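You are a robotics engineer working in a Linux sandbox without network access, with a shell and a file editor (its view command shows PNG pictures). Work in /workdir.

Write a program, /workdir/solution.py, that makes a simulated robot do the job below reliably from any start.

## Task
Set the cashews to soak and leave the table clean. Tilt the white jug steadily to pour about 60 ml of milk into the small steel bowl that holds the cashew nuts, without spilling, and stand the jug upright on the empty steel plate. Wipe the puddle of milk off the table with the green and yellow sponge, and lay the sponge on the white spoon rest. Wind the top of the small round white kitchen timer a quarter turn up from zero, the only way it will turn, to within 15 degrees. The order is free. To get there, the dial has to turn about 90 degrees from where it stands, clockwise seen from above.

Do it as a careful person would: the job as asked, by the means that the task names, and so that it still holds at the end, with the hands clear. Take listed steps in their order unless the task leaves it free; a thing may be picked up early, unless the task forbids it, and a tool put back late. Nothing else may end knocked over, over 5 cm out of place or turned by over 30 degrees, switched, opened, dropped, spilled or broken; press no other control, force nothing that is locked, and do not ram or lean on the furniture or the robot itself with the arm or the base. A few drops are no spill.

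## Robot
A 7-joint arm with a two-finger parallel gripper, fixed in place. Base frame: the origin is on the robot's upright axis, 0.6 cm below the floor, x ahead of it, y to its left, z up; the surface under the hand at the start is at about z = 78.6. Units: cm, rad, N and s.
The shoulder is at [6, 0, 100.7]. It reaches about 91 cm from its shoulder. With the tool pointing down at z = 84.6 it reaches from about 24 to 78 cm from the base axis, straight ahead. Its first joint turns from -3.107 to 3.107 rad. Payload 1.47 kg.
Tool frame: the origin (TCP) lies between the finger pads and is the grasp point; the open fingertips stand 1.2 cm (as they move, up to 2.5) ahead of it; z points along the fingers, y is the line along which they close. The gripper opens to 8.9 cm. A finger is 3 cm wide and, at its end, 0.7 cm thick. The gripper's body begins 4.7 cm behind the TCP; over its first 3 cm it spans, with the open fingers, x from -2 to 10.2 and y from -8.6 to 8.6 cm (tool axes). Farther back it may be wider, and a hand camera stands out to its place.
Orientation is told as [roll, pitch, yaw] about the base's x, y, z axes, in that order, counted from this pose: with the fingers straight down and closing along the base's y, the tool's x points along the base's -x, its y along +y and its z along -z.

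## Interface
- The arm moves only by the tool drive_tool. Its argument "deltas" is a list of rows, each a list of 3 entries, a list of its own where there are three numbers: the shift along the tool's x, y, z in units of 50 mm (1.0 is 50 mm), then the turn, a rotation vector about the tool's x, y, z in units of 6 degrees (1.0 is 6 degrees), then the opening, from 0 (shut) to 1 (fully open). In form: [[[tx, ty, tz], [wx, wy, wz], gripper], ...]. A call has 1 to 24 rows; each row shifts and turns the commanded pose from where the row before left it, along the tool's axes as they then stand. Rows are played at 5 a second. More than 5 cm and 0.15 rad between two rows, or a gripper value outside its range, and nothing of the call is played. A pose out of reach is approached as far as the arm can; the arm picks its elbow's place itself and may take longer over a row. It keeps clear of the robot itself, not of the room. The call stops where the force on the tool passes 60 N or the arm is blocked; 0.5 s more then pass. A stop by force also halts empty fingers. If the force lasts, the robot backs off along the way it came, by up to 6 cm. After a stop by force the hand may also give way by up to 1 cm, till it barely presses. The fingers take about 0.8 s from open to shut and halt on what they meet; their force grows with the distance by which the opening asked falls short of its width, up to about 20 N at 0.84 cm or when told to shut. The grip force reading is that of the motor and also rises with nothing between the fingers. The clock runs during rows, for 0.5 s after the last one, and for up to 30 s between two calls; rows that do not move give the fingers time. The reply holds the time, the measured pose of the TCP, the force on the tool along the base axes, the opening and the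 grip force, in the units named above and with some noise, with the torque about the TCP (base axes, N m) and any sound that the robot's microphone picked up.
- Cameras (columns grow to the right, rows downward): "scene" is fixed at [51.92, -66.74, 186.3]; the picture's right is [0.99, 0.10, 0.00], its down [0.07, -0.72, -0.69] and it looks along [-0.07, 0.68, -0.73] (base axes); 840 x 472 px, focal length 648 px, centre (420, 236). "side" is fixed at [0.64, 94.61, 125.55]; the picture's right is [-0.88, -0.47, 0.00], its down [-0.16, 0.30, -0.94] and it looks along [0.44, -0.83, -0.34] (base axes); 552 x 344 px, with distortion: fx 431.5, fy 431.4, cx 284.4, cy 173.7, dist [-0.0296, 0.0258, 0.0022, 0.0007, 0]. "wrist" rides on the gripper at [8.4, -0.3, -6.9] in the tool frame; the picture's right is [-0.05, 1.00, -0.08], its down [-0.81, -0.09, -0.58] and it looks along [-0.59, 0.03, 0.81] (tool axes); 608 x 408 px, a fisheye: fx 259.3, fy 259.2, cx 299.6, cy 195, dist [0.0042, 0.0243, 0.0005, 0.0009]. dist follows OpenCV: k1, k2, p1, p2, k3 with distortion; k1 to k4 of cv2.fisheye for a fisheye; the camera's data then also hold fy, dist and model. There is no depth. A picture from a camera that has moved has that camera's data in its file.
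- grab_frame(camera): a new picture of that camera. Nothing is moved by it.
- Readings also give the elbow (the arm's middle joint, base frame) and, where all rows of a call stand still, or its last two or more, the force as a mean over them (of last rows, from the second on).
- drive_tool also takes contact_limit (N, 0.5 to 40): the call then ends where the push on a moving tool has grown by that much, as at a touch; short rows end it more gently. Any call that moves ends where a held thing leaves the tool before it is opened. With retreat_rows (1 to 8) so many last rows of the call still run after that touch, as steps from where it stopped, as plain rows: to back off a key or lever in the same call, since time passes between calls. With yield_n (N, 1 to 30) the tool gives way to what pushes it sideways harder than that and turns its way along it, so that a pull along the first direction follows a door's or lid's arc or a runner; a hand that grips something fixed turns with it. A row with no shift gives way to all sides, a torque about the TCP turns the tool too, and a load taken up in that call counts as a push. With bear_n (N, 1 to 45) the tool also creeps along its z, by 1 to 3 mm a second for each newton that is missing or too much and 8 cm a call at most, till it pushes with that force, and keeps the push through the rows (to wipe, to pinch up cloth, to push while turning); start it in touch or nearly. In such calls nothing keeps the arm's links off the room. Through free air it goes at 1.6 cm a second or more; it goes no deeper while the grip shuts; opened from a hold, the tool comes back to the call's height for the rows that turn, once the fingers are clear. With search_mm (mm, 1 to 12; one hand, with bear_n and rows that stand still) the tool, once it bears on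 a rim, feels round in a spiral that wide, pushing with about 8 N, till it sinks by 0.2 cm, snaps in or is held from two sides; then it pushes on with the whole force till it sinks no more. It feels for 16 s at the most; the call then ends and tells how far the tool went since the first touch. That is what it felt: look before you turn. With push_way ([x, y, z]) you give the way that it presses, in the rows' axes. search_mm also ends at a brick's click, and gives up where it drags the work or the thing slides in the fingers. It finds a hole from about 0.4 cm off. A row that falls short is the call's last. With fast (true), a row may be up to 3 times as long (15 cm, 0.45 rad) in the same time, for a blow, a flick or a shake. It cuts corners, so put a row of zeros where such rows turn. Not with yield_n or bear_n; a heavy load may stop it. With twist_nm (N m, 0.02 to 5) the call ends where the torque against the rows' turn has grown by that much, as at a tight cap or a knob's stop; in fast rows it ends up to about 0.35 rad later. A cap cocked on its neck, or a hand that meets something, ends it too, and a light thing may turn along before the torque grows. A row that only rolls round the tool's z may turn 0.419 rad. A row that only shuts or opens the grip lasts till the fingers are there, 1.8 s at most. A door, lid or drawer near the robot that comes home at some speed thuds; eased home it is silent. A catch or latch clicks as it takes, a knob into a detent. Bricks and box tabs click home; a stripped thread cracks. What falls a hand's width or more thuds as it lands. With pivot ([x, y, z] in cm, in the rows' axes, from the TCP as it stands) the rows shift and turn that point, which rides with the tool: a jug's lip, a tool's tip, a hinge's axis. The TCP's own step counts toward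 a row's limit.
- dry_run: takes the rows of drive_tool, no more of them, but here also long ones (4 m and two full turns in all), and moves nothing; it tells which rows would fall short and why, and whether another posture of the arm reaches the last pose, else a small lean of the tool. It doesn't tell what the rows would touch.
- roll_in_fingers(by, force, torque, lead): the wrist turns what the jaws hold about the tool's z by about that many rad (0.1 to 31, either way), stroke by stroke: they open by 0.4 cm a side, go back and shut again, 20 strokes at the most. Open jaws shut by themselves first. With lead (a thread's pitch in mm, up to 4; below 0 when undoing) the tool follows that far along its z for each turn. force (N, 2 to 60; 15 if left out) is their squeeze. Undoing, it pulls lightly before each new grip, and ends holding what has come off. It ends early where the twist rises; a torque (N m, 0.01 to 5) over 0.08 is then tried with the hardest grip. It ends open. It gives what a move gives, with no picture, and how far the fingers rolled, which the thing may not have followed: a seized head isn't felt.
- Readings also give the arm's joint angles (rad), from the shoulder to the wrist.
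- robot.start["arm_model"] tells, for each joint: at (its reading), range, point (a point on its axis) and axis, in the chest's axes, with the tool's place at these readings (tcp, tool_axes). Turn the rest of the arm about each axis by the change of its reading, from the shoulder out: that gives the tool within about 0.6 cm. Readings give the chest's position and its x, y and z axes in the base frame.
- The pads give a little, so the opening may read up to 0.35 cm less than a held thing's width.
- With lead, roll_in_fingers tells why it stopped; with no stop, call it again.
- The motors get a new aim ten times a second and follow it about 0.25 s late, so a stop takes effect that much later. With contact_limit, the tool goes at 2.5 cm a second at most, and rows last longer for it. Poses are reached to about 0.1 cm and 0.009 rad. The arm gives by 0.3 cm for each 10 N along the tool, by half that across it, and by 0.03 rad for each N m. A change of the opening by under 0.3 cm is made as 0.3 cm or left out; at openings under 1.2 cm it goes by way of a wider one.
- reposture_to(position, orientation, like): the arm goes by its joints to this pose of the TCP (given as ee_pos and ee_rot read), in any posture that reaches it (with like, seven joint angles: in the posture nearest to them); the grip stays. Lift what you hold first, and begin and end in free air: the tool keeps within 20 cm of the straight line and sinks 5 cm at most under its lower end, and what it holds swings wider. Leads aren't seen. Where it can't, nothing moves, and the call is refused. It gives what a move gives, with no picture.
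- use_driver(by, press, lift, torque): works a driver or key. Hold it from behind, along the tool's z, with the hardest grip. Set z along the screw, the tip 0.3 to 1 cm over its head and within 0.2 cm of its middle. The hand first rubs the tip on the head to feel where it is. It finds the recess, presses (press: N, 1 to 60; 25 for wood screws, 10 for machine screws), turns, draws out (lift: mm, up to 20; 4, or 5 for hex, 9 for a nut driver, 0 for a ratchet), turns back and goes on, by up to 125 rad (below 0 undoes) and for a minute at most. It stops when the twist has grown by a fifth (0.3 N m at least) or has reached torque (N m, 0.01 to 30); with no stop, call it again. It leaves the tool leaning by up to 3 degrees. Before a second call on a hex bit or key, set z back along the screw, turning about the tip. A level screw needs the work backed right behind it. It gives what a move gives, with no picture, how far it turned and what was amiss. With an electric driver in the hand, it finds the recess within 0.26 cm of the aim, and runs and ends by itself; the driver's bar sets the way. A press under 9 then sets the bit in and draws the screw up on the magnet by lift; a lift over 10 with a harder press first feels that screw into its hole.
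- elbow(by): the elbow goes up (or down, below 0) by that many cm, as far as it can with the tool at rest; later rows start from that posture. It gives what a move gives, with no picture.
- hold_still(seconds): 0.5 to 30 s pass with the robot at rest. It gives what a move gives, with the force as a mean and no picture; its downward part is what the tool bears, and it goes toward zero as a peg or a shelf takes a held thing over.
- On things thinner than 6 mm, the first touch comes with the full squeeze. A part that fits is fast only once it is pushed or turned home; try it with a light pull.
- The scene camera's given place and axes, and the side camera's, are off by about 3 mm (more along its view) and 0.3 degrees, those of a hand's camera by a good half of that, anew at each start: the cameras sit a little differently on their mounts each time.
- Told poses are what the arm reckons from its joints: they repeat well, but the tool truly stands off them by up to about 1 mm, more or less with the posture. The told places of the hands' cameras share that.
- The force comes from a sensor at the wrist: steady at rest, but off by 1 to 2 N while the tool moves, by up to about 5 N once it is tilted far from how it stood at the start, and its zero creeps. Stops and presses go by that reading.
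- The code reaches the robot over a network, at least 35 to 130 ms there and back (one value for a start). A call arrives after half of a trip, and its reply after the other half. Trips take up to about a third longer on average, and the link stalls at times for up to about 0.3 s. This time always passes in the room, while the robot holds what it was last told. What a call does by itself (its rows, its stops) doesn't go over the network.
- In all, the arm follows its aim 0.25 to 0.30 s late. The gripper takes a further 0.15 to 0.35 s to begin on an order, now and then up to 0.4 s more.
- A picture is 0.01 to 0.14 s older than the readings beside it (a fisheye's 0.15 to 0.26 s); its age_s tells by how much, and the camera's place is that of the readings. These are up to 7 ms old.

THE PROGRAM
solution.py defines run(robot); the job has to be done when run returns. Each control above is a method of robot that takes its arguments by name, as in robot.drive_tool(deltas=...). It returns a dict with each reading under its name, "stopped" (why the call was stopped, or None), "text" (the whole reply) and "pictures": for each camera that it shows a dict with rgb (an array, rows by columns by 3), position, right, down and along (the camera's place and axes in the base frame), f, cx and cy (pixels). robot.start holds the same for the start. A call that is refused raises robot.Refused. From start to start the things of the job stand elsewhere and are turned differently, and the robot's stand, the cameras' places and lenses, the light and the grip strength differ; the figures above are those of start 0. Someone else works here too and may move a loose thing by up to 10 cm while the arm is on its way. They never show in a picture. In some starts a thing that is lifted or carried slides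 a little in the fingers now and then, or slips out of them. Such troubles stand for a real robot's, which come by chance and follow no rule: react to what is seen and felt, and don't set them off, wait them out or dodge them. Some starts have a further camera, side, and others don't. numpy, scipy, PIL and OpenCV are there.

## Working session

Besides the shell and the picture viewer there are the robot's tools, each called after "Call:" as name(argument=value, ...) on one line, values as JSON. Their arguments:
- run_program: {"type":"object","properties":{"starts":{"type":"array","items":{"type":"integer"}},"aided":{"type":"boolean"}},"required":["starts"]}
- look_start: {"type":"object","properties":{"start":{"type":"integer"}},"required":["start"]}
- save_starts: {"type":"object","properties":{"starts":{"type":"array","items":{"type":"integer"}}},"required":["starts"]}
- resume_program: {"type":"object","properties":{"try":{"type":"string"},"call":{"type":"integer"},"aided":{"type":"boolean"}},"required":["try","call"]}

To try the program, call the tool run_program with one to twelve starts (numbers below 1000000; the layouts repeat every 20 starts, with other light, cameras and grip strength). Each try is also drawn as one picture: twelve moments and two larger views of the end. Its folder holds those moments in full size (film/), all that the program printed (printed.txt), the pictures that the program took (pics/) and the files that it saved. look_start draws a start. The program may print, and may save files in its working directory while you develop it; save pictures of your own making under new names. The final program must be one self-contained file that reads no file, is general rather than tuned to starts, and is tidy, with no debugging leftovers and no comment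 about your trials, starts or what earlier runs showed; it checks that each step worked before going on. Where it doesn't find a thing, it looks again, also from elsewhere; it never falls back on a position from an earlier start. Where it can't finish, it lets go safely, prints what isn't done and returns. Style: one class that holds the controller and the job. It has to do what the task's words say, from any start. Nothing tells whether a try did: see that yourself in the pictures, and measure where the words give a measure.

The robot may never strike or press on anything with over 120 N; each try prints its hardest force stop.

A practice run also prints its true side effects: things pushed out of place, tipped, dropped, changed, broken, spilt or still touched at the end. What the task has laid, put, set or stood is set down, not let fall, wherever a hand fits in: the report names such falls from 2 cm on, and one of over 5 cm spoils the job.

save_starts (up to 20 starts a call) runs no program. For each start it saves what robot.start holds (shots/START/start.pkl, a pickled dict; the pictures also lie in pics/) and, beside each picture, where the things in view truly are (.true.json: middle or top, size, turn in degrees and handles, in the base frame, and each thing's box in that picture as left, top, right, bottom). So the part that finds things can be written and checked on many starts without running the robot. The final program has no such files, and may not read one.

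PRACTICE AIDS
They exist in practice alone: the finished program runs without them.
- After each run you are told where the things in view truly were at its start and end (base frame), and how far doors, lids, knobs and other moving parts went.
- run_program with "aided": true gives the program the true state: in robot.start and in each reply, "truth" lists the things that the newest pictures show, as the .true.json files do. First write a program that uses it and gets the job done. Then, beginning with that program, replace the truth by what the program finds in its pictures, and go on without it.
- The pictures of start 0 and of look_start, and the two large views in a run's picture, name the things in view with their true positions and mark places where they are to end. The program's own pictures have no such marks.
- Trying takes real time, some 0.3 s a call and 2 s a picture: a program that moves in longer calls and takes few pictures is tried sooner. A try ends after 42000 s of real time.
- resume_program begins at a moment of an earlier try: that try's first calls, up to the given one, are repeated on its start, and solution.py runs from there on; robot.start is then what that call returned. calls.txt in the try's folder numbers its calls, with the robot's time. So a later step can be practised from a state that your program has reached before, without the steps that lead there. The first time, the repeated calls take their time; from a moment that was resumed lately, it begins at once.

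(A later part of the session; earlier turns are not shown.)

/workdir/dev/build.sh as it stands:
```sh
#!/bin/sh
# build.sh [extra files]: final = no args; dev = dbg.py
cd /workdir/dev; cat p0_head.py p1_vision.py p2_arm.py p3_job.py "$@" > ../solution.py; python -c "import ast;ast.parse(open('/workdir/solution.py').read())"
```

```bash
cd /workdir/dev && sed -n 420,760p p3_job.py; cat tt.py; ls /workdir/runs | tail -20
```

```text
        goal = self.unwound(self.holding_at(place))
        near = goal + min(1.0, self.pose[2] - goal[2]) * UP
        poses = np.vstack([between(self.pose, near, 0.45, 0.04), between(near, goal - 2 * UP, 0.15)])
        if not self.play(self.rows(poses), contact_limit=2.5):
            raise RuntimeError("nothing was felt underneath")
        if self.held_place()[2] > place[2] + 1.2:
            self.check_hold()
        if self.held_place()[2] > place[2] + 1.2:
            raise RuntimeError("something was felt in the way")

    def put_down(self, place):
        """Sets down what is held, lets go and draws the hand up."""
        self.check_hold()
        self.touch_down(place)
        self.places[self.held.name] = np.r_[self.held_place()[:2], place[2:]]
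        self.held = None
        self.set_fingers(FULL_OPENING)
        self.rise_to(13, 1.0)

    def free_hand(self):
        """Sets what is held on the table: right below if there is room, else where it was taken from."""
        if self.held is None:
            return
        place = turned(np.r_[self.pose[:2], self.table], self.pose[3])
        if self.clearance(self.holding_at(place)) < 2 or self.remoteness(place) > 0:
            place = self.held.source
        if apart(place, self.pose) > 1.5:
            self.carry(place + CARRY_GAP * UP)
        self.put_down(place)

    # ------------------------------------------------------------ the milk

    def look_into_jug(self):
        """Two views of the jug's inside from over its handle."""
        first = self.close_in("jug", lambda jug: jug + 2.5 * heading(jug[3]) + 13 * UP, self.hover)
        self.glide(self.pose - 1.5 * heading(self.pose[3]) - 0.7 * UP)
        return [first, self.look()]

    def take_jug(self):
        if self.holds("jug"):
            return
        self.find("jug")
        views = self.look_into_jug()
        if self.milk is None:
            self.places["jug"], _ = refine(self.shapes["jug"], self.places["jug"], views, ANY_HEIGHT)
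            self.set_table(self.places["jug"][2])
            self.milk = milk_volume(milk_level(views, self.places["jug"]))
            self.align_scene_camera()
        self.surround("jug", self.places["jug"] + JUG_GRASP * UP)
        self.set_fingers(7.8)
        self.set_fingers(5.0)
        if not 6.6 < self.opening < 7.7:
            raise RuntimeError("the fingers did not shut on the jug's belly")
        self.jug_on_plate = False
        self.lift("jug")

    def pouring_poses(self, yaw, tilts):
        return [self.holding_at(pouring_place(self.places["bowl"], yaw, tilt)) for tilt in tilts]

    def pouring_side(self, tilt):
        """The yaw from which to pour: across the arm's reach, where there is room."""
        middle = outwards(self.arm, self.places["bowl"])

        def cost(twist):
            poses = self.pouring_poses(middle + twist, np.linspace(0, tilt + 0.1, 8))
            cramped = max(2.5 - self.clearance(poses, "bowl").min(), 0)
            way = apart(poses[0], self.pose) + 3 * self.remoteness(poses[0])
            return abs(abs(twist) - 1.25) + 2 * cramped + 0.02 * way

        return middle + min(np.radians(range(-110, 111, 10)), key=cost)

    def bring_jug_to_bowl(self, tilt):
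        """Moves beside the bowl and returns the yaw. There the jug hides the bowl from the wrist camera,
        so the fixed camera has the last look."""
        def start():
            return pouring_place(self.places["bowl"], self.pouring_side(tilt), 0.0)

        for last_time in (False, False, True):
            self.approach("bowl", start)
            place, bowl = start(), self.places["bowl"]
            self.carry(place)
            self.need_firm_hold()
            if last_time or (self.track("bowl", [self.look("scene")]) or 0) < 2:
                self.places["bowl"] = bowl
                return place[3]

    def pour_milk(self):
        """One steady tilt up to the angle that leaves the rest in the jug, and back without a pause."""
        self.take_jug()
        tilt = tilt_that_keeps(self.milk - PORTION)
        brink = tilt_that_keeps(self.milk - self.poured) - np.radians(15)
        yaw = self.bring_jug_to_bowl(tilt)
        trial = self.robot.dry_run(deltas=self.rows(self.pouring_poses(yaw, np.linspace(0, tilt, 14))))
        if trial.get("would fall short"):
            self.free_hand()
            raise RuntimeError("the arm cannot tilt the jug from here")
        try:
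            self.follow(self.pouring_poses(yaw, np.linspace(0, brink, 16)[1:]))
            if self.check_hold():
                self.glide(self.pouring_poses(yaw, [self.held_place()[4]])[0], 0.5)
            if self.hangs_loosely():
                raise RuntimeError("the jug has slid in the fingers")
            self.poured = PORTION
            self.shapes["bowl"] = SimpleNamespace(**{**vars(SHAPES["bowl"]), "tone": "any"})
            to_go = np.r_[np.linspace(1, 0, 20)[1:] ** 1.4, np.linspace(0, 0.8, 6)[1:]]
            self.follow(self.pouring_poses(yaw, tilt - to_go * (tilt - brink)))
        finally:
            if self.held is not None:
                if abs(self.opening - self.held.opening) > 0.15:
                    self.check_hold()
                self.follow(self.pouring_poses(yaw, np.linspace(self.held_place()[4], 0, 14)))

    def spot_on_plate(self):
        """Where the jug is to stand: as near to the plate's middle as the arm reaches with ease."""
        plate = self.places["plate"]
        out = outwards(self.arm, plate)
        for inset in np.arange(0.5, 5.6, 0.5):
            spot = turned(plate + PLATE_FLOOR * UP, out) - inset * heading(out)
            joints, miss = posture_for(self.arm, spot + 13 * UP)
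            if miss < 0.05 and joints[3] > 0.9:
                break
        return spot

    def stand_jug(self):
        if self.jug_on_plate:
            return
        if "plate" not in self.places:
            self.find("plate")
        self.take_jug()
        self.reach_with_load("plate", lambda plate: self.spot_on_plate() + 5 * UP)
        self.put_down(self.spot_on_plate())
        if self.track("jug", [self.look()]) is None or apart(self.places["jug"], self.places["plate"]) > 6.2:
            raise RuntimeError("the jug is not seen standing on the plate")
        self.jug_on_plate = True

    def soak_cashews(self):
        """Pours, reads off in the jug how much has gone, and adds more if that is too little."""
        for name in ("bowl", "plate"):
            if name not in self.places:
                self.find(name)
        if self.poured < LEAST_PORTION:
            self.pour_milk()
        self.stand_jug()
        views = self.look_into_jug()
        self.poured = max(self.milk - milk_volume(milk_level(views, self.places["jug"])), 0.0)
        if self.poured < LEAST_PORTION:
            raise RuntimeError(f"only {self.poured:.0f} ml have been poured")
        print(f"poured {self.poured:.0f} ml")

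    # ------------------------------------------------------------ the puddle

    def puddle_centre(self, yaw=0.0):
        return np.r_[(self.puddle.min(0) + self.puddle.max(0))[:2] / 2, self.table, yaw, 0.0]

    def find_puddle(self):
        self.free_hand()
        wider = self.look_around()
        while True:
            if self.puddle is not None:
                self.travel(self.above(self.puddle_centre()))
                view = self.look()
                shore, score = trace_puddle([view], self.puddle_centre())
                if score > GOOD_SHORE:
                    self.puddle = shore
                    self.refresh(view)
                    return
            self.puddle, views = None, next(wider, None)
            if views is None:
                raise LookupError("the puddle is not to be seen")
            self.seek_puddle(views)

    def take_sponge(self):
        def grasp(sponge):
            return turned(sponge, self.easy_yaw(sponge)) + SPONGE_GRASP * UP

        if self.holds("sponge"):
            return
        self.find("sponge")
        self.close_in("sponge", lambda sponge: grasp(sponge) + 6 * UP, self.hover)
        self.set_fingers(7.8)
        self.surround("sponge", grasp(self.places["sponge"]))
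        self.set_fingers(4.6)
        self.lift("sponge")

    def wiping_loop(self, yaw):
        """Places that sweep the sponge round the shore, as far beyond it as the things nearby allow,
        and the least of those margins."""
        centre = self.puddle_centre(yaw)
        shore = (self.puddle - centre[:3]) @ axes_of(centre) * (1, 1, 0)
        capes = shore[(shore @ ring(1, 0, 16)[1:].T).argmax(0)]
        margins = np.arange(3.0, -1.1, -0.5)
        aims = capes + margins[:, None, None] * ring(1, 0, 16)[1:]
        sole = np.array([4.0, 2.2, 0.0])
        places = centre + np.pad((aims - np.clip(aims, -sole, sole)) @ axes_of(centre).T, ((0, 0), (0, 0), (0, 2)))
        fits = self.clearance(self.holding_at(centre) + places - centre) > 0.7
        fits[-1] = True
        choice = fits.argmax(0)
        return places[choice, np.arange(len(capes))], margins[choice].min()

    def rub_puddle(self, yaw):
        self.carry(self.wiping_loop(yaw)[0].mean(0) + CARRY_GAP * UP)
        self.need_firm_hold()
        loop, _ = self.wiping_loop(yaw)
        self.touch_down(loop.mean(0))
        places = line(np.vstack([loop.mean(0), loop, loop, loop[:1], loop.mean(0)]), 1.2)
        places[:, 2] = self.held_place()[2]
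        self.follow([self.holding_at(place) for place in places], bear_n=5)
        self.rise_to(7)

    def wipe_puddle(self):
        if not self.wiping_begun:
            self.find_puddle()
            self.wiping_begun = True
        self.take_sponge()
        self.refresh(self.look("scene"))
        middle = outwards(self.arm, self.puddle_centre())
        self.rub_puddle(max(middle + np.radians(range(-100, 101, 20)),
                            key=lambda yaw: self.wiping_loop(yaw)[1] - 0.3 * abs(yaw - self.pose[3])))
        self.carry(self.viewpoint(self.puddle, self.pose))
        things = [np.vstack([ring(radius + 0.3, z) for z in (0, self.table - top[2])]) + top
                  for top, radius in self.posts()]
        wet = milk_left(self.look(screens=things), self.puddle)
        if len(wet):
            self.puddle = np.vstack([self.puddle, wet[::50]])
            raise RuntimeError("milk is left on the table")

    def spot_on_rest(self):
        rest = self.places["spoon rest"]
        return turned(rest, self.easy_yaw(rest)) - 3.5 * heading(rest[3]) + REST_HEIGHT * UP

    def lay_sponge(self):
        if "spoon rest" not in self.places:
            self.find("spoon rest")
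        self.take_sponge()
        self.approach("spoon rest", self.spot_on_rest)
        spot = self.spot_on_rest()
        self.carry(spot + 4.3 * UP)
        self.put_down(spot)
        view = self.look()
        sponge, score = refine(self.shapes["sponge"], self.places["sponge"], [view], ANY_HEIGHT)
        self.track("spoon rest", [view])
        if score < 0.6 * GOOD_FIT["sponge"] or apart(sponge, self.spot_on_rest()) > 2.2:
            raise RuntimeError("the sponge is not seen lying on the spoon rest")

    # ------------------------------------------------------------ the timer

    def over_timer(self, yaw):
        return self.close_in("timer", lambda timer: turned(timer, yaw) + 9 * UP, self.glide)

    def find_index(self, guess=None):
        """Goes round the timer till the red mark on its base faces the camera, and returns its bearing."""
        middle = outwards(self.arm, self.places["timer"])
        twists = [0, 1.05, 2.1, 2.8, -1.05, -2.1, -2.8]
        if guess is not None:
            twists.insert(0, np.clip(wrap(guess - middle), -2.8, 2.8))
        for twist in twists:
            view = self.over_timer(middle + twist)
            mark = index_mark(view, self.places["timer"])
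            if mark is not None:
                return mark
        raise RuntimeError("the timer's mark is not to be seen")

    def turn_dial(self, angle, push):
        """Turns the dial clockwise, pushing down so that the loose base stays."""
        timer = self.places["timer"]
        middle = outwards(self.arm, timer) + angle / 2
        yaw = np.clip(self.pose[3], middle - 1.5, middle + 1.5)
        self.over_timer(yaw)
        if apart(timer, self.places["timer"]) > 1.5:
            raise RuntimeError("the timer has been moved")
        self.set_fingers(7.8)
        self.surround("timer", turned(self.places["timer"], yaw) + TIMER_GRASP * UP)
        self.set_fingers(6.8)
        self.set_fingers(4.9)
        if abs(self.opening - 2 * TIMER_RADIUS) > 0.6:
            raise RuntimeError("the fingers did not shut on the dial")
        start = self.pose
        self.play(self.still_rows(5) + self.rows(between(start, turned(start, start[3] - angle), turn=0.11))
                  + self.still_rows(2), bear_n=push)
        self.wound += start[3] - self.pose[3]
        self.set_fingers(7.8)
        self.rise_to(9, 1.0)

    def wind_timer(self):
        self.find("timer")
        mark = self.find_index()
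        for push in (20, 26, 32, 32, 32):
            if abs(WIND - self.wound) < np.radians(6):
                print(f"wound the timer by {np.degrees(self.wound):.0f} degrees")
                return
            self.turn_dial(WIND - self.wound, push)
            before, mark = mark, self.find_index(mark)
            self.wound -= wrap(before - mark)
        raise RuntimeError("the timer's base turns along")

    # ------------------------------------------------------------ the job

    def recover(self):
        """Gets the hand into a state from which a step can begin."""
        if self.held is not None:
            self.rise_to(CARRY_GAP - self.held.place[2], 1.0)
            self.check_hold()
        else:
            self.set_fingers(FULL_OPENING)
            self.rise_to(13, 1.5)

    def withdraw(self):
        self.free_hand()
        self.travel(self.above(self.pose, self.pose[3], CRUISE_HEIGHT + 5))

    def attempt(self, step, tries=8):
        """Runs a step till it has worked, or till something that it needs is nowhere to be found."""
        for _ in range(tries):
            try:
                step()
                return True
            except Exception as trouble:
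                print(f"{step.__name__}: {trouble}")
                with suppress(RuntimeError, self.robot.Refused):
                    self.recover()
                if isinstance(trouble, LookupError):
                    break
        return False

    def work(self):
        steps = {"pouring the milk": self.soak_cashews,
                 "standing the jug on the plate": self.stand_jug,
                 "wiping up the puddle": self.wipe_puddle,
                 "laying the sponge on the spoon rest": self.lay_sponge,
                 "winding the timer": self.wind_timer}
        self.attempt(self.first_look)
        undone = [label for label, step in steps.items() if not self.attempt(step)]
        self.attempt(self.withdraw)
        print("not done: " + ", ".join(undone) if undone else "all done")


def run(robot):
    Cook(robot).work()
from common import *
import time
exec(open('/workdir/dev/p0_head.py').read()+open('/workdir/dev/p1_vision.py').read()+open('/workdir/dev/p2_arm.py').read())
def mk(p,shift=np.zeros(3)):
    t,R=p['tool']; F=R*HAND_TO_TOOL
    return make_view(p,[s@F.T+t for s in hand_solids(p['opening'])],F@shift if p.get('model')=='fisheye' else 0)
def tp(T):
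    P={k:np.r_[v,0] for k,v in poses(T).items()}
    if 'rest' in P: r=P.pop('rest'); P['spoon rest']=r+5.1*heading(r[3])
    if 'yellow bowl' in T: P['yellow bowl']=np.r_[T['yellow bowl']['centre'][:2],P['jug'][2],0,0]
    return P
def calib(D):
    V=[reframed(make_view(D[k]),D[k]['tool'][0],D[k]['tool'][1]*HAND_TO_TOOL) for k in ('survey0','survey1','survey2')]
    p,s=refine(pads_shape(),np.zeros(5),V,ANY_HEIGHT); return -p[:3]
def draw(v,form,place,im=None,k=1,col=(255,0,0)):
    im=big(v.rgb,k).copy() if im is None else im
    for u in project(v,placed(outline(form,place,v).mean(1),place)): cv2.circle(im,tuple(np.int32((u+.5)*k)),1 if k>1 else 0,col,-1)
    return im
def shots(run):
    f=sorted(glob.glob(f'/workdir/runs/{run}/shots.pkl'))[-1]
    return list(data(f).values())
def vw(p): return mk(p,p['shift'])
def label(im,t):
    im=im.copy(); cv2.putText(im,str(t),(4,16),0,.5,(255,255,0),1); return im
def vh(p,shift=None):
    t,R=p['tool']; F=R*HAND_TO_TOOL
    return make_view(p,[x@F.T+t for x in hand_solids(p['opening'])+([placed(s,p['held']['place']) for s in SHAPES[p['held']['name']].solids] if p['held'] else [])],F@(p['shift'] if shift is None else shift))
009_start38
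009_start39
010_start20
010_start28
011_start40
011_start41
011_start42
011_start43
011_start44
011_start45
011_start46
011_start48
012_start40
013_start49
013_start50
013_start51
013_start52
013_start53
013_start54
014_start52
```

```bash
cd /workdir/dev && ./build.sh dbg.py && python -m pyflakes ../solution.py 2>&1 | head; cat common.py | head -70
```

```text
python3.13: No module named pyflakes
import pickle, json, numpy as np, cv2, glob, os
def load(s):
    return pickle.load(open(f'/workdir/shots/{s}/start.pkl','rb'))
def truth(s):
    d={}
    for c in ('side','wrist','scene'):
        f=f'/workdir/shots/{s}/pics/000_{c}.true.json'
        if os.path.exists(f):
            for t in json.load(open(f))['things']: d[t['name']]=t
    return d
def save(n,im):
    cv2.imwrite('/workdir/view/'+n+'.png', im[...,::-1] if im.ndim==3 else im)
def grid(ims,n):
    h=max(i.shape[0] for i in ims); w=max(i.shape[1] for i in ims)
    ims=[np.pad(i if i.ndim==3 else np.dstack([i]*3),((0,h-i.shape[0]),(0,w-i.shape[1]),(0,0))) for i in ims]
    while len(ims)%n: ims.append(np.zeros_like(ims[0]))
    return np.vstack([np.hstack(ims[i:i+n]) for i in range(0,len(ims),n)])
def rd(f): return cv2.imread(f)[...,::-1].copy()
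def pic(f):
    d=json.load(open(f.replace('.png','.json')))
    for k in ('position','right','down','along','dist'):
        if k in d: d[k]=np.array(d[k],float)
    d['rgb']=rd(f); return d
def pics(run,cam='wrist'):
    return sorted(glob.glob(f'/workdir/runs/{run}*/pics/*_{cam}.png'),key=lambda f:int(os.path.basename(f).split('_')[0]))
def big(im,k): return cv2.resize(im,None,fx=k,fy=k,interpolation=cv2.INTER_CUBIC if k>1 else cv2.INTER_AREA)
def project(cam,P):
    d=np.asarray(P,float)-cam['position']
    x,y,z=d@cam['right'],d@cam['down'],d@cam['along']
    if cam.get('model')=='fisheye':
        r=np.hypot(x,y)+1e-9; t=np.arctan2(r,z); k=cam['dist']; t2=t*t
        s=t*(1+t2*(k[0]+t2*(k[1]+t2*(k[2]+t2*k[3]))))/r
        u,v=x*s,y*s
    else:
        z=np.maximum(z,1e-3); u,v=x/z,y/z
        if 'dist' in cam:
            k1,k2,p1,p2,k3=cam['dist']; r=u*u+v*v; g=1+r*(k1+r*(k2+r*k3))
            u,v=u*g+2*p1*u*v+p2*(r+2*u*u),v*g+p1*(r+2*v*v)+2*p2*u*v
    return np.stack([cam['f']*u+cam['cx'],cam.get('fy',cam['f'])*v+cam['cy']],-1)
def plane(cam,o,ex,ey,xr,yr,res):
    X,Y=np.meshgrid(np.arange(xr[0],xr[1],res),np.arange(yr[1],yr[0],-res))
    P=np.array(o)+X[...,None]*np.array(ex)+Y[...,None]*np.array(ey)
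    uv=project(cam,P).astype(np.float32)
    return cv2.remap(cam['rgb'],uv[...,0],uv[...,1],cv2.INTER_CUBIC)
def ticks(im,xr,yr,res):
    im=im.copy()
    for x in range(int(np.ceil(xr[0])),int(xr[1])+1):
        for y in range(int(np.ceil(yr[0])),int(yr[1])+1):
            cv2.circle(im,(int(round((x-xr[0])/res)),int(round((yr[1]-y)/res))),1 if x%5 or y%5 else 3,(255,0,0),-1)
    return im
def data(f):
    D={}
    for p in pickle.load(open(f,'rb')):
        p['rgb']=cv2.imdecode(p['rgb'],1)
        for k in ('position','right','down','along'): p[k]=np.array(p[k],float)
        D[p['tag']]=p
    return D
def datas(pat='0*'):
    return sorted(glob.glob(f'/workdir/runs/{pat}/data.pkl'))
def poses(T):
    z=T['milk jug']['foot_top_z'][0] if 'steel serving plate' not in T else T['steel serving plate']['foot_top_z'][0]; o={}
    j=T['milk jug']; a=np.radians(j['yaw']); o['jug']=np.array([j['centre'][0]-1.83*np.cos(a),j['centre'][1]-1.83*np.sin(a),z,a])
    for k,n in (('bowl','cashew bowl'),('plate','steel serving plate'),('timer','dial'),('puddle','puddle'),('rest','spoon rest')):
        if n in T: o[k]=np.array([*T[n]['centre'][:2],z,np.radians(T[n].get('yaw',0))])
    t=T['sponge']; k=np.array(t['corners'])[:,:2]
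    e=k[1]-k[0] if np.linalg.norm(k[1]-k[0])>np.linalg.norm(k[2]-k[1]) else k[2]-k[1]
    o['sponge']=np.array([*t['centre'][:2],z,np.arctan2(e[1],e[0])])
    return o
def top(p,pose,h,xr,yr,res):
    a=pose[3]; return plane(p,pose[:3]+[0,0,h],[np.cos(a),np.sin(a),0],[-np.sin(a),np.cos(a),0],xr,yr,res)
```

Call:
run_program(starts=[52,50], aided=true)

```text
start 52: the program ran to its end; ended at 255 s after 181 calls; force stops 0; side effects: none; picture: runs/015_start52/film.png
truly, at the start (base frame, cm): milk jug middle [46.6, -6.6, 82.9], turned -75.0 degrees; cashew bowl middle [56.1, 3.5, 80.0], turned -59.0 degrees; steel serving plate middle [69.1, 14.6, 79.1], turned -61.0 degrees; sponge middle [30.7, 27.4, 79.5]; spoon rest middle [61.4, 31.0, 79.3], turned -147.0 degrees; dial middle [20.0, 44.7, 82.7], turned to 0.0 degrees (shut 0.0, open 355.0); cashew middle [54.3, 2.4, 78.7], turned -128.0 degrees; cashew middle [57.3, 1.7, 78.7], turned -42.0 degrees; cashew middle [56.4, 3.1, 78.7], turned -33.0 degrees; cashew middle [55.4, 4.0, 78.8], turned 144.0 degrees; cashew middle [55.0, 5.3, 78.7], turned 141.0 degrees; cashew middle [57.8, 4.6, 78.7], turned 53.0 degrees
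truly, at the end (base frame, cm): milk jug middle [70.4, 15.0, 83.3], turned 13.0 degrees; cashew bowl middle [56.1, 3.5, 80.0], turned -59.0 degrees; steel serving plate middle [69.1, 14.6, 79.1], turned -61.0 degrees; sponge middle [60.2, 29.6, 81.1]; spoon rest middle [61.6, 30.7, 79.3], turned -147.0 degrees; dial middle [20.1, 45.1, 82.7], turned to 86.3 degrees (shut 0.0, open 355.0); kitchen timer middle [20.1, 45.1, 79.6], turned 91.0 degrees; power key middle [24.9, 56.8, 83.8], slid to -0.0 (shut 0.0, open 0.1); menu key middle [23.2, 58.8, 83.8], slid to -0.0 (shut 0.0, open 0.1); up key middle [21.7, 60.6, 83.8], slid to -0.0 (shut 0.0, open 0.1); down key middle [14.4, 69.4, 83.8], slid to -0.0 (shut 0.0, open 0.1); timer key middle [12.9, 71.1, 83.8], slid to -0.0 (shut 0.0, open 0.1); plantain slice middle [44.5, 45.0, 80.0]; plantain slice middle [43.4, 43.0, 78.8]; plantain slice middle [44.8, 48.0, 79.1]; plantain slice middle [45.5, 40.9, 79.7]
truly, parts that move: dial turns from 0 (shut) to 355 (open) degrees: 0 at the start, 0 to 87.8 on the way, 86.3 at the end; power key slides from 0 (shut) to 1 (open) mm: -0 at the start, -0 to -0 on the way, -0 at the end; menu key slides from 0 (shut) to 1 (open) mm: -0 at the start, -0 to -0 on the way, -0 at the end; up key slides from 0 (shut) to 1 (open) mm: -0 at the start, -0 to -0 on the way, -0 at the end; down key slides from 0 (shut) to 1 (open) mm: -0 at the start, -0 to -0 on the way, -0 at the end; timer key slides from 0 (shut) to 1 (open) mm: -0 at the start, -0 to -0 on the way, -0 at the end; lock key slides from 0 (shut) to 1 (open) mm: -0 at the start, -0 to -0 on the way, -0 at the end
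soak_cashews: the jug has slipped out
poured 63 ml
wound the timer by 87 degrees
all done

start 50: the program ran to its end; ended at 214 s after 156 calls; force stops 0; side effects: none; picture: runs/015_start50/film.png
truly, at the start (base frame, cm): milk jug middle [60.5, -8.9, 83.4], turned -129.0 degrees; cashew bowl middle [48.8, 1.2, 80.5], turned -109.0 degrees; steel serving plate middle [75.7, 18.4, 79.6], turned -36.0 degrees; sponge middle [28.5, 24.4, 80.1]; spoon rest middle [66.9, 33.4, 79.9], turned -148.0 degrees; dial middle [15.6, 41.6, 83.2], turned to 0.0 degrees (shut 0.0, open 355.0); cashew middle [48.2, -0.9, 79.2], turned -91.0 degrees; cashew middle [48.7, 0.7, 79.2], turned -82.0 degrees; cashew middle [50.8, 0.6, 79.2], turned 3.0 degrees; cashew middle [46.9, 1.9, 79.2], turned -178.0 degrees; cashew middle [48.8, 2.1, 79.4], turned 95.0 degrees; cashew middle [49.5, 3.2, 79.2], turned 91.0 degrees
truly, at the end (base frame, cm): milk jug middle [73.9, 18.0, 83.8], turned 15.0 degrees; cashew bowl middle [48.9, 1.2, 80.5], turned -109.0 degrees; steel serving plate middle [75.7, 18.4, 79.6], turned -36.0 degrees; sponge middle [65.9, 31.9, 81.6]; spoon rest middle [67.1, 33.1, 79.9], turned -148.0 degrees; dial middle [15.7, 42.0, 83.2], turned to 89.4 degrees (shut 0.0, open 355.0); kitchen timer middle [15.7, 42.0, 80.2], turned -21.0 degrees; power key middle [30.7, 59.5, 84.4], slid to -0.0 (shut 0.0, open 0.1); menu key middle [29.0, 61.5, 84.4], slid to -0.0 (shut 0.0, open 0.1); up key middle [27.4, 63.4, 84.4], slid to -0.0 (shut 0.0, open 0.1); down key middle [20.1, 72.1, 84.4], slid to -0.0 (shut 0.0, open 0.1); plantain slice middle [49.3, 45.9, 79.4]; plantain slice middle [50.3, 47.9, 80.5]; plantain slice middle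 [51.3, 43.8, 80.2]; plantain slice middle [51.3, 40.7, 79.8]; plantain slice middle [50.6, 50.9, 79.6]
truly, parts that move: dial turns from 0 (shut) to 355 (open) degrees: 0 at the start, 0 to 91 on the way, 89.4 at the end; power key slides from 0 (shut) to 1 (open) mm: -0 at the start, -0 to -0 on the way, -0 at the end; menu key slides from 0 (shut) to 1 (open) mm: -0 at the start, -0 to -0 on the way, -0 at the end; up key slides from 0 (shut) to 1 (open) mm: -0 at the start, -0 to -0 on the way, -0 at the end; down key slides from 0 (shut) to 1 (open) mm: -0 at the start, -0 to -0 on the way, -0 at the end; timer key slides from 0 (shut) to 1 (open) mm: -0 at the start, -0 to -0 on the way, -0 at the end; lock key slides from 0 (shut) to 1 (open) mm: -0 at the start, -0 to -0 on the way, -0 at the end
poured 65 ml
wound the timer by 94 degrees
all done
```

```bash
cd /workdir && cut -c1-220 runs/015_start52/log.txt
```

```text
17.1 #4 seek_puddle -> 
17.1 #4 first_look ->  [] False 77.64
31.9 #5 track jug -> 0.23 [46.08, -4.84, 77.64, 4.96] 0.57 w
37.4 #6 track jug -> 0.23 [46.24, -4.68, 77.64, 4.96] 0.66 w
41.2 #8 align_scene_camera ->  milk 212.27 table 77.88 [77.9, 80.3] [1.02, -0.02, 0.0]
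51.6 lift jug !!RAISED RuntimeError('the jug has slipped out')
51.6 pour_milk !!RAISED RuntimeError('the jug has slipped out')
51.6 soak_cashews !!RAISED RuntimeError('the jug has slipped out')
54.6 #9 recover -> 
58.9 #10 track jug -> 0.68 [46.03, -4.39, 77.88, -1.33] 0.65 w
63.7 #11 track jug -> 0.14 [46.11, -4.39, 77.88, -1.32] 0.79 w
77.9 #14 check_hold -> False [-0.0, -0.0, -6.14, -0.0, -0.0] op 7.07 28.1 true [-0.05, -0.07, -6.55] 0 lean -0.52
77.9 #14 lift jug ->  [-0.0, -0.0, -6.14, -0.0, -0.0] op 7.07 28.1 true [-0.05, -0.07, -6.55] 0 lean -0.52
81.0 #14 carry ->  [47.06, -2.56, 9.91, -0.8, -0.0] q [-0.15, -0.06, 0.09, 2.39, 0.01, 0.82, 0.74]
82.1 #15 track bowl -> 0.39 [56.04, 3.32, 77.88, 0.0] 0.58 w
86.2 #15 carry ->  [60.27, -6.16, 9.15, -1.15, 0.0] q [-0.14, 0.35, 0.03, 1.87, -0.01, 0.92, 1.05]
87.4 #16 check_hold -> True [-0.12, 0.0, -6.66, 0.0, 0.0] op 7.07 27.6 true [-0.08, -0.09, -6.46] 0 lean 0.0
88.9 #17 track bowl -> 0.14 [56.12, 3.44, 77.88, 0.0] 0.48 S
88.9 #17 bring_jug_to_bowl 1.02 -> -1.16
94.0 #18 check_hold -> False [-0.12, 0.0, -6.66, 0.0, 0.0] op 7.07 28.0 true [0.06, -0.06, -6.54] 30 lean 30.31
103.3 #18 pour_milk -> 
108.0 #19 check_hold -> True [-0.08, 0.0, -7.38, -0.01, 0.0] op 6.85 28.1 true [-0.09, -0.11, -7.15] 1 lean -0.06
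112.6 #19 carry ->  [68.77, 14.73, 12.75, 0.24, -0.0] q [0.07, 0.68, 0.25, 1.27, -0.17, 1.21, 0.08]
112.6 #19 carry ->  [68.77, 14.73, 12.75, 0.24, -0.0] q [0.07, 0.68, 0.25, 1.27, -0.17, 1.21, 0.08]
113.7 #20 track plate -> 0.2 [69.04, 14.68, 77.88, 0.0] 0.61 w
115.1 #21 check_hold -> False [-0.08, 0.0, -7.38, -0.01, 0.0] op 6.85 28.0 true [-0.06, -0.05, -7.21] 1 lean -0.11
119.9 #21 touch_down ->  7.62 [0.0, -0.3, -2.2] 6.85 28.2
124.8 #22 track jug -> 0.13 [68.65, 14.65, 78.28, 0.23] 0.59 w
124.8 #22 stand_jug -> 
127.2 #23 track jug -> 0.0 [68.65, 14.65, 78.28, 0.23] 0.59 w
129.6 #24 soak_cashews -> 
129.6 #24 stand_jug -> 
134.4 #25 find_puddle -> 
138.0 #26 track sponge -> 0.12 [30.68, 27.52, 77.88, 2.19] 0.96 w
144.0 #27 track sponge -> 0.13 [30.64, 27.4, 77.88, 2.19] 0.93 w
156.8 #29 check_hold -> False [-0.0, -0.0, -3.05, -0.0, -0.0] op 4.72 6.8 true [-0.07, -0.02, -3.24] None lean 0.29
156.8 #29 lift sponge ->  [-0.0, -0.0, -3.05, -0.0, -0.0] op 4.72 6.8 true [-0.07, -0.02, -3.24] None lean 0.29
161.4 #30 carry ->  [40.03, 11.28, 6.04, 2.06, 0.0] q [0.57, -0.16, -0.26, 2.62, -0.06, 0.68, -1.7]
162.5 #31 check_hold -> False [-0.0, -0.0, -3.05, -0.0, -0.0] op 4.72 6.1 true [-0.1, 0.06, -3.31] None lean 0.0
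166.1 #31 touch_down ->  3.21 [0.1, -0.1, 1.3] 4.77 7.0
177.9 #31 rub_puddle 2.06 -> 
180.5 #31 carry ->  [50.47, 14.61, 10.05, 2.06, 0.0] q [0.55, 0.11, -0.23, 2.18, 0.03, 0.85, -1.77]
181.6 #32 wipe_puddle -> 
183.6 #32 carry ->  [48.99, 18.51, 9.92, 2.26, -0.01] q [0.58, 0.11, -0.18, 2.18, 0.02, 0.86, -1.86]
184.7 #33 track spoon rest -> 0.13 [57.16, 28.28, 77.88, 3.72] 0.77 w
189.6 #33 carry ->  [60.1, 30.14, 8.95, 0.58, 0.0] q [0.76, 0.62, -0.33, 1.5, 0.22, 1.05, -0.2]
190.7 #34 check_hold -> False [-0.0, -0.0, -3.05, -0.0, -0.0] op 4.72 6.9 true [-0.1, -0.04, -3.19] None lean 0.23
195.2 #34 touch_down ->  4.54 [-0.4, -0.3, 1.4] 4.72 7.4
  !!MOVED sponge [60.1, 30.2, 81.0] [60.2, 29.6, 81.1] None None hand [60.1, 30.18, 82.37, 0.57, 0.0]
200.6 #35 track spoon rest ->  [57.16, 28.28, 77.88, 3.72] 0.18 w
200.6 #35 lay_sponge -> 
205.0 #36 track timer -> 0.06 [19.88, 44.64, 77.88, 0.0] 0.73 w
207.8 #37 track timer -> 0.11 [19.96, 44.72, 77.88, 0.0] 0.45 w
211.5 #38 track timer -> 0.09 [19.92, 44.64, 77.88, 0.0] 0.5 w
215.1 #39 track timer -> 0.06 [19.96, 44.6, 77.88, 0.0] 0.43 w
218.1 #40 track timer -> 0.04 [19.96, 44.64, 77.88, 0.0] 0.59 w
226.3 #41 track timer -> 0.11 [20.04, 44.72, 77.88, 0.0] 0.45 w
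226.3 #41 find_index -> 0.13
228.9 #42 track timer -> 0.09 [19.96, 44.68, 77.88, 0.0] 0.46 w
248.3 #43 turn_dial 1.62 20 ->  92.89
251.9 #44 track timer -> 0.54 [20.12, 45.2, 77.88, 0.0] 0.45 w
251.9 #44 find_index 0.13 -> 0.04
251.9 #44 wind_timer -> 
255.3 #44 withdraw -> 
```

View /workdir/runs/015_start52/film.png

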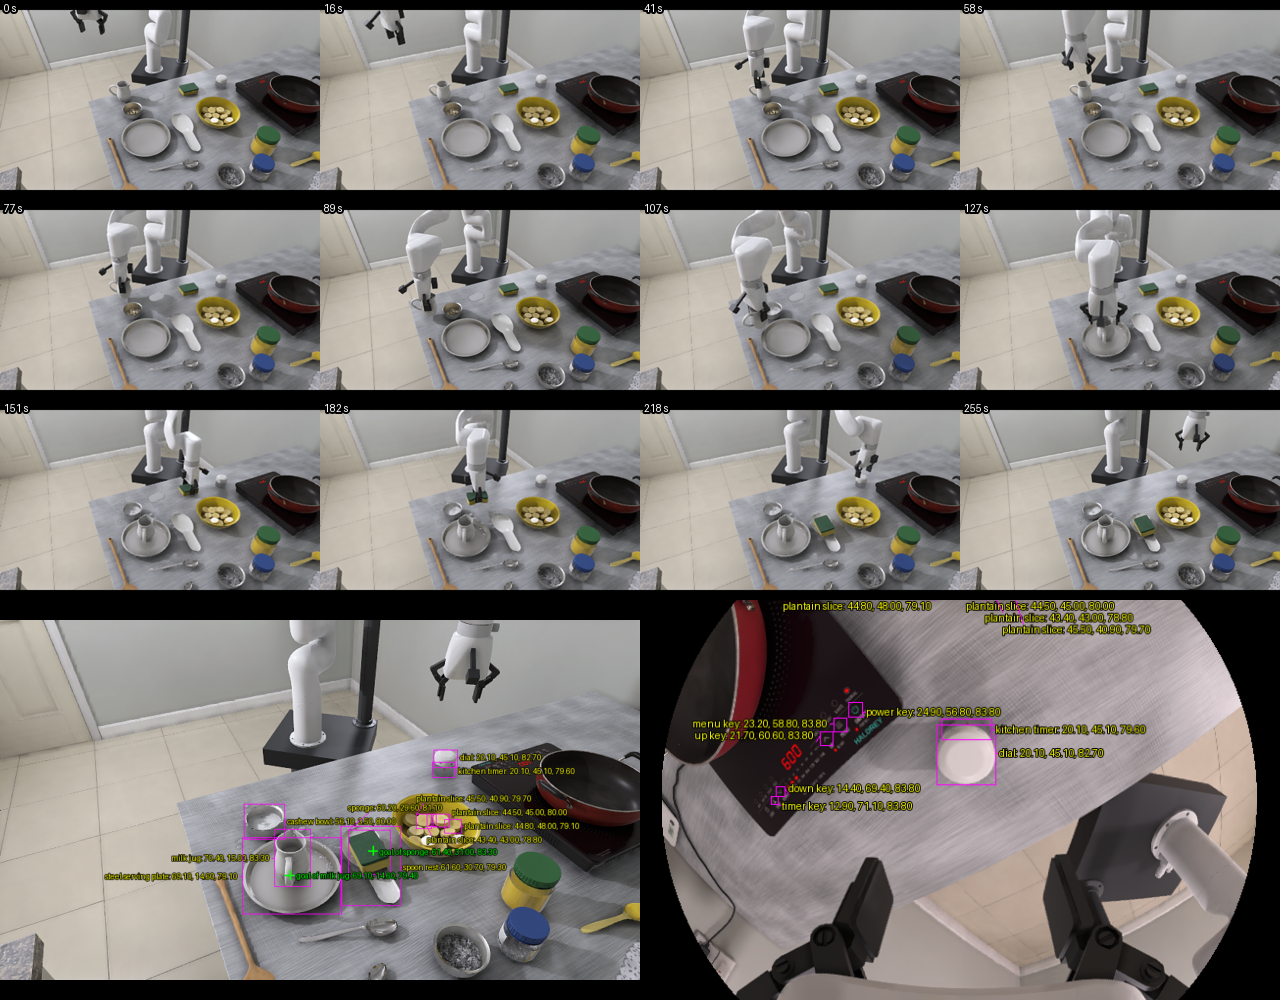

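```bash
cd /workdir && grep -E '!!| off|limit' runs/015_start50/log.txt | cut -c1-220
```

```text
  off [-0.54, -0.18, -0.1, -0.0, 0.0] [0.17, 1.1, 0.32, 0.5, -0.29, 1.56, 0.08] {} [0.0, -0.4, 0.1]
  off [-0.55, -0.17, -0.11, -0.0, -0.0] [0.17, 1.1, 0.32, 0.51, -0.29, 1.56, 0.08] {} [-0.2, -0.3, 0.0]
```

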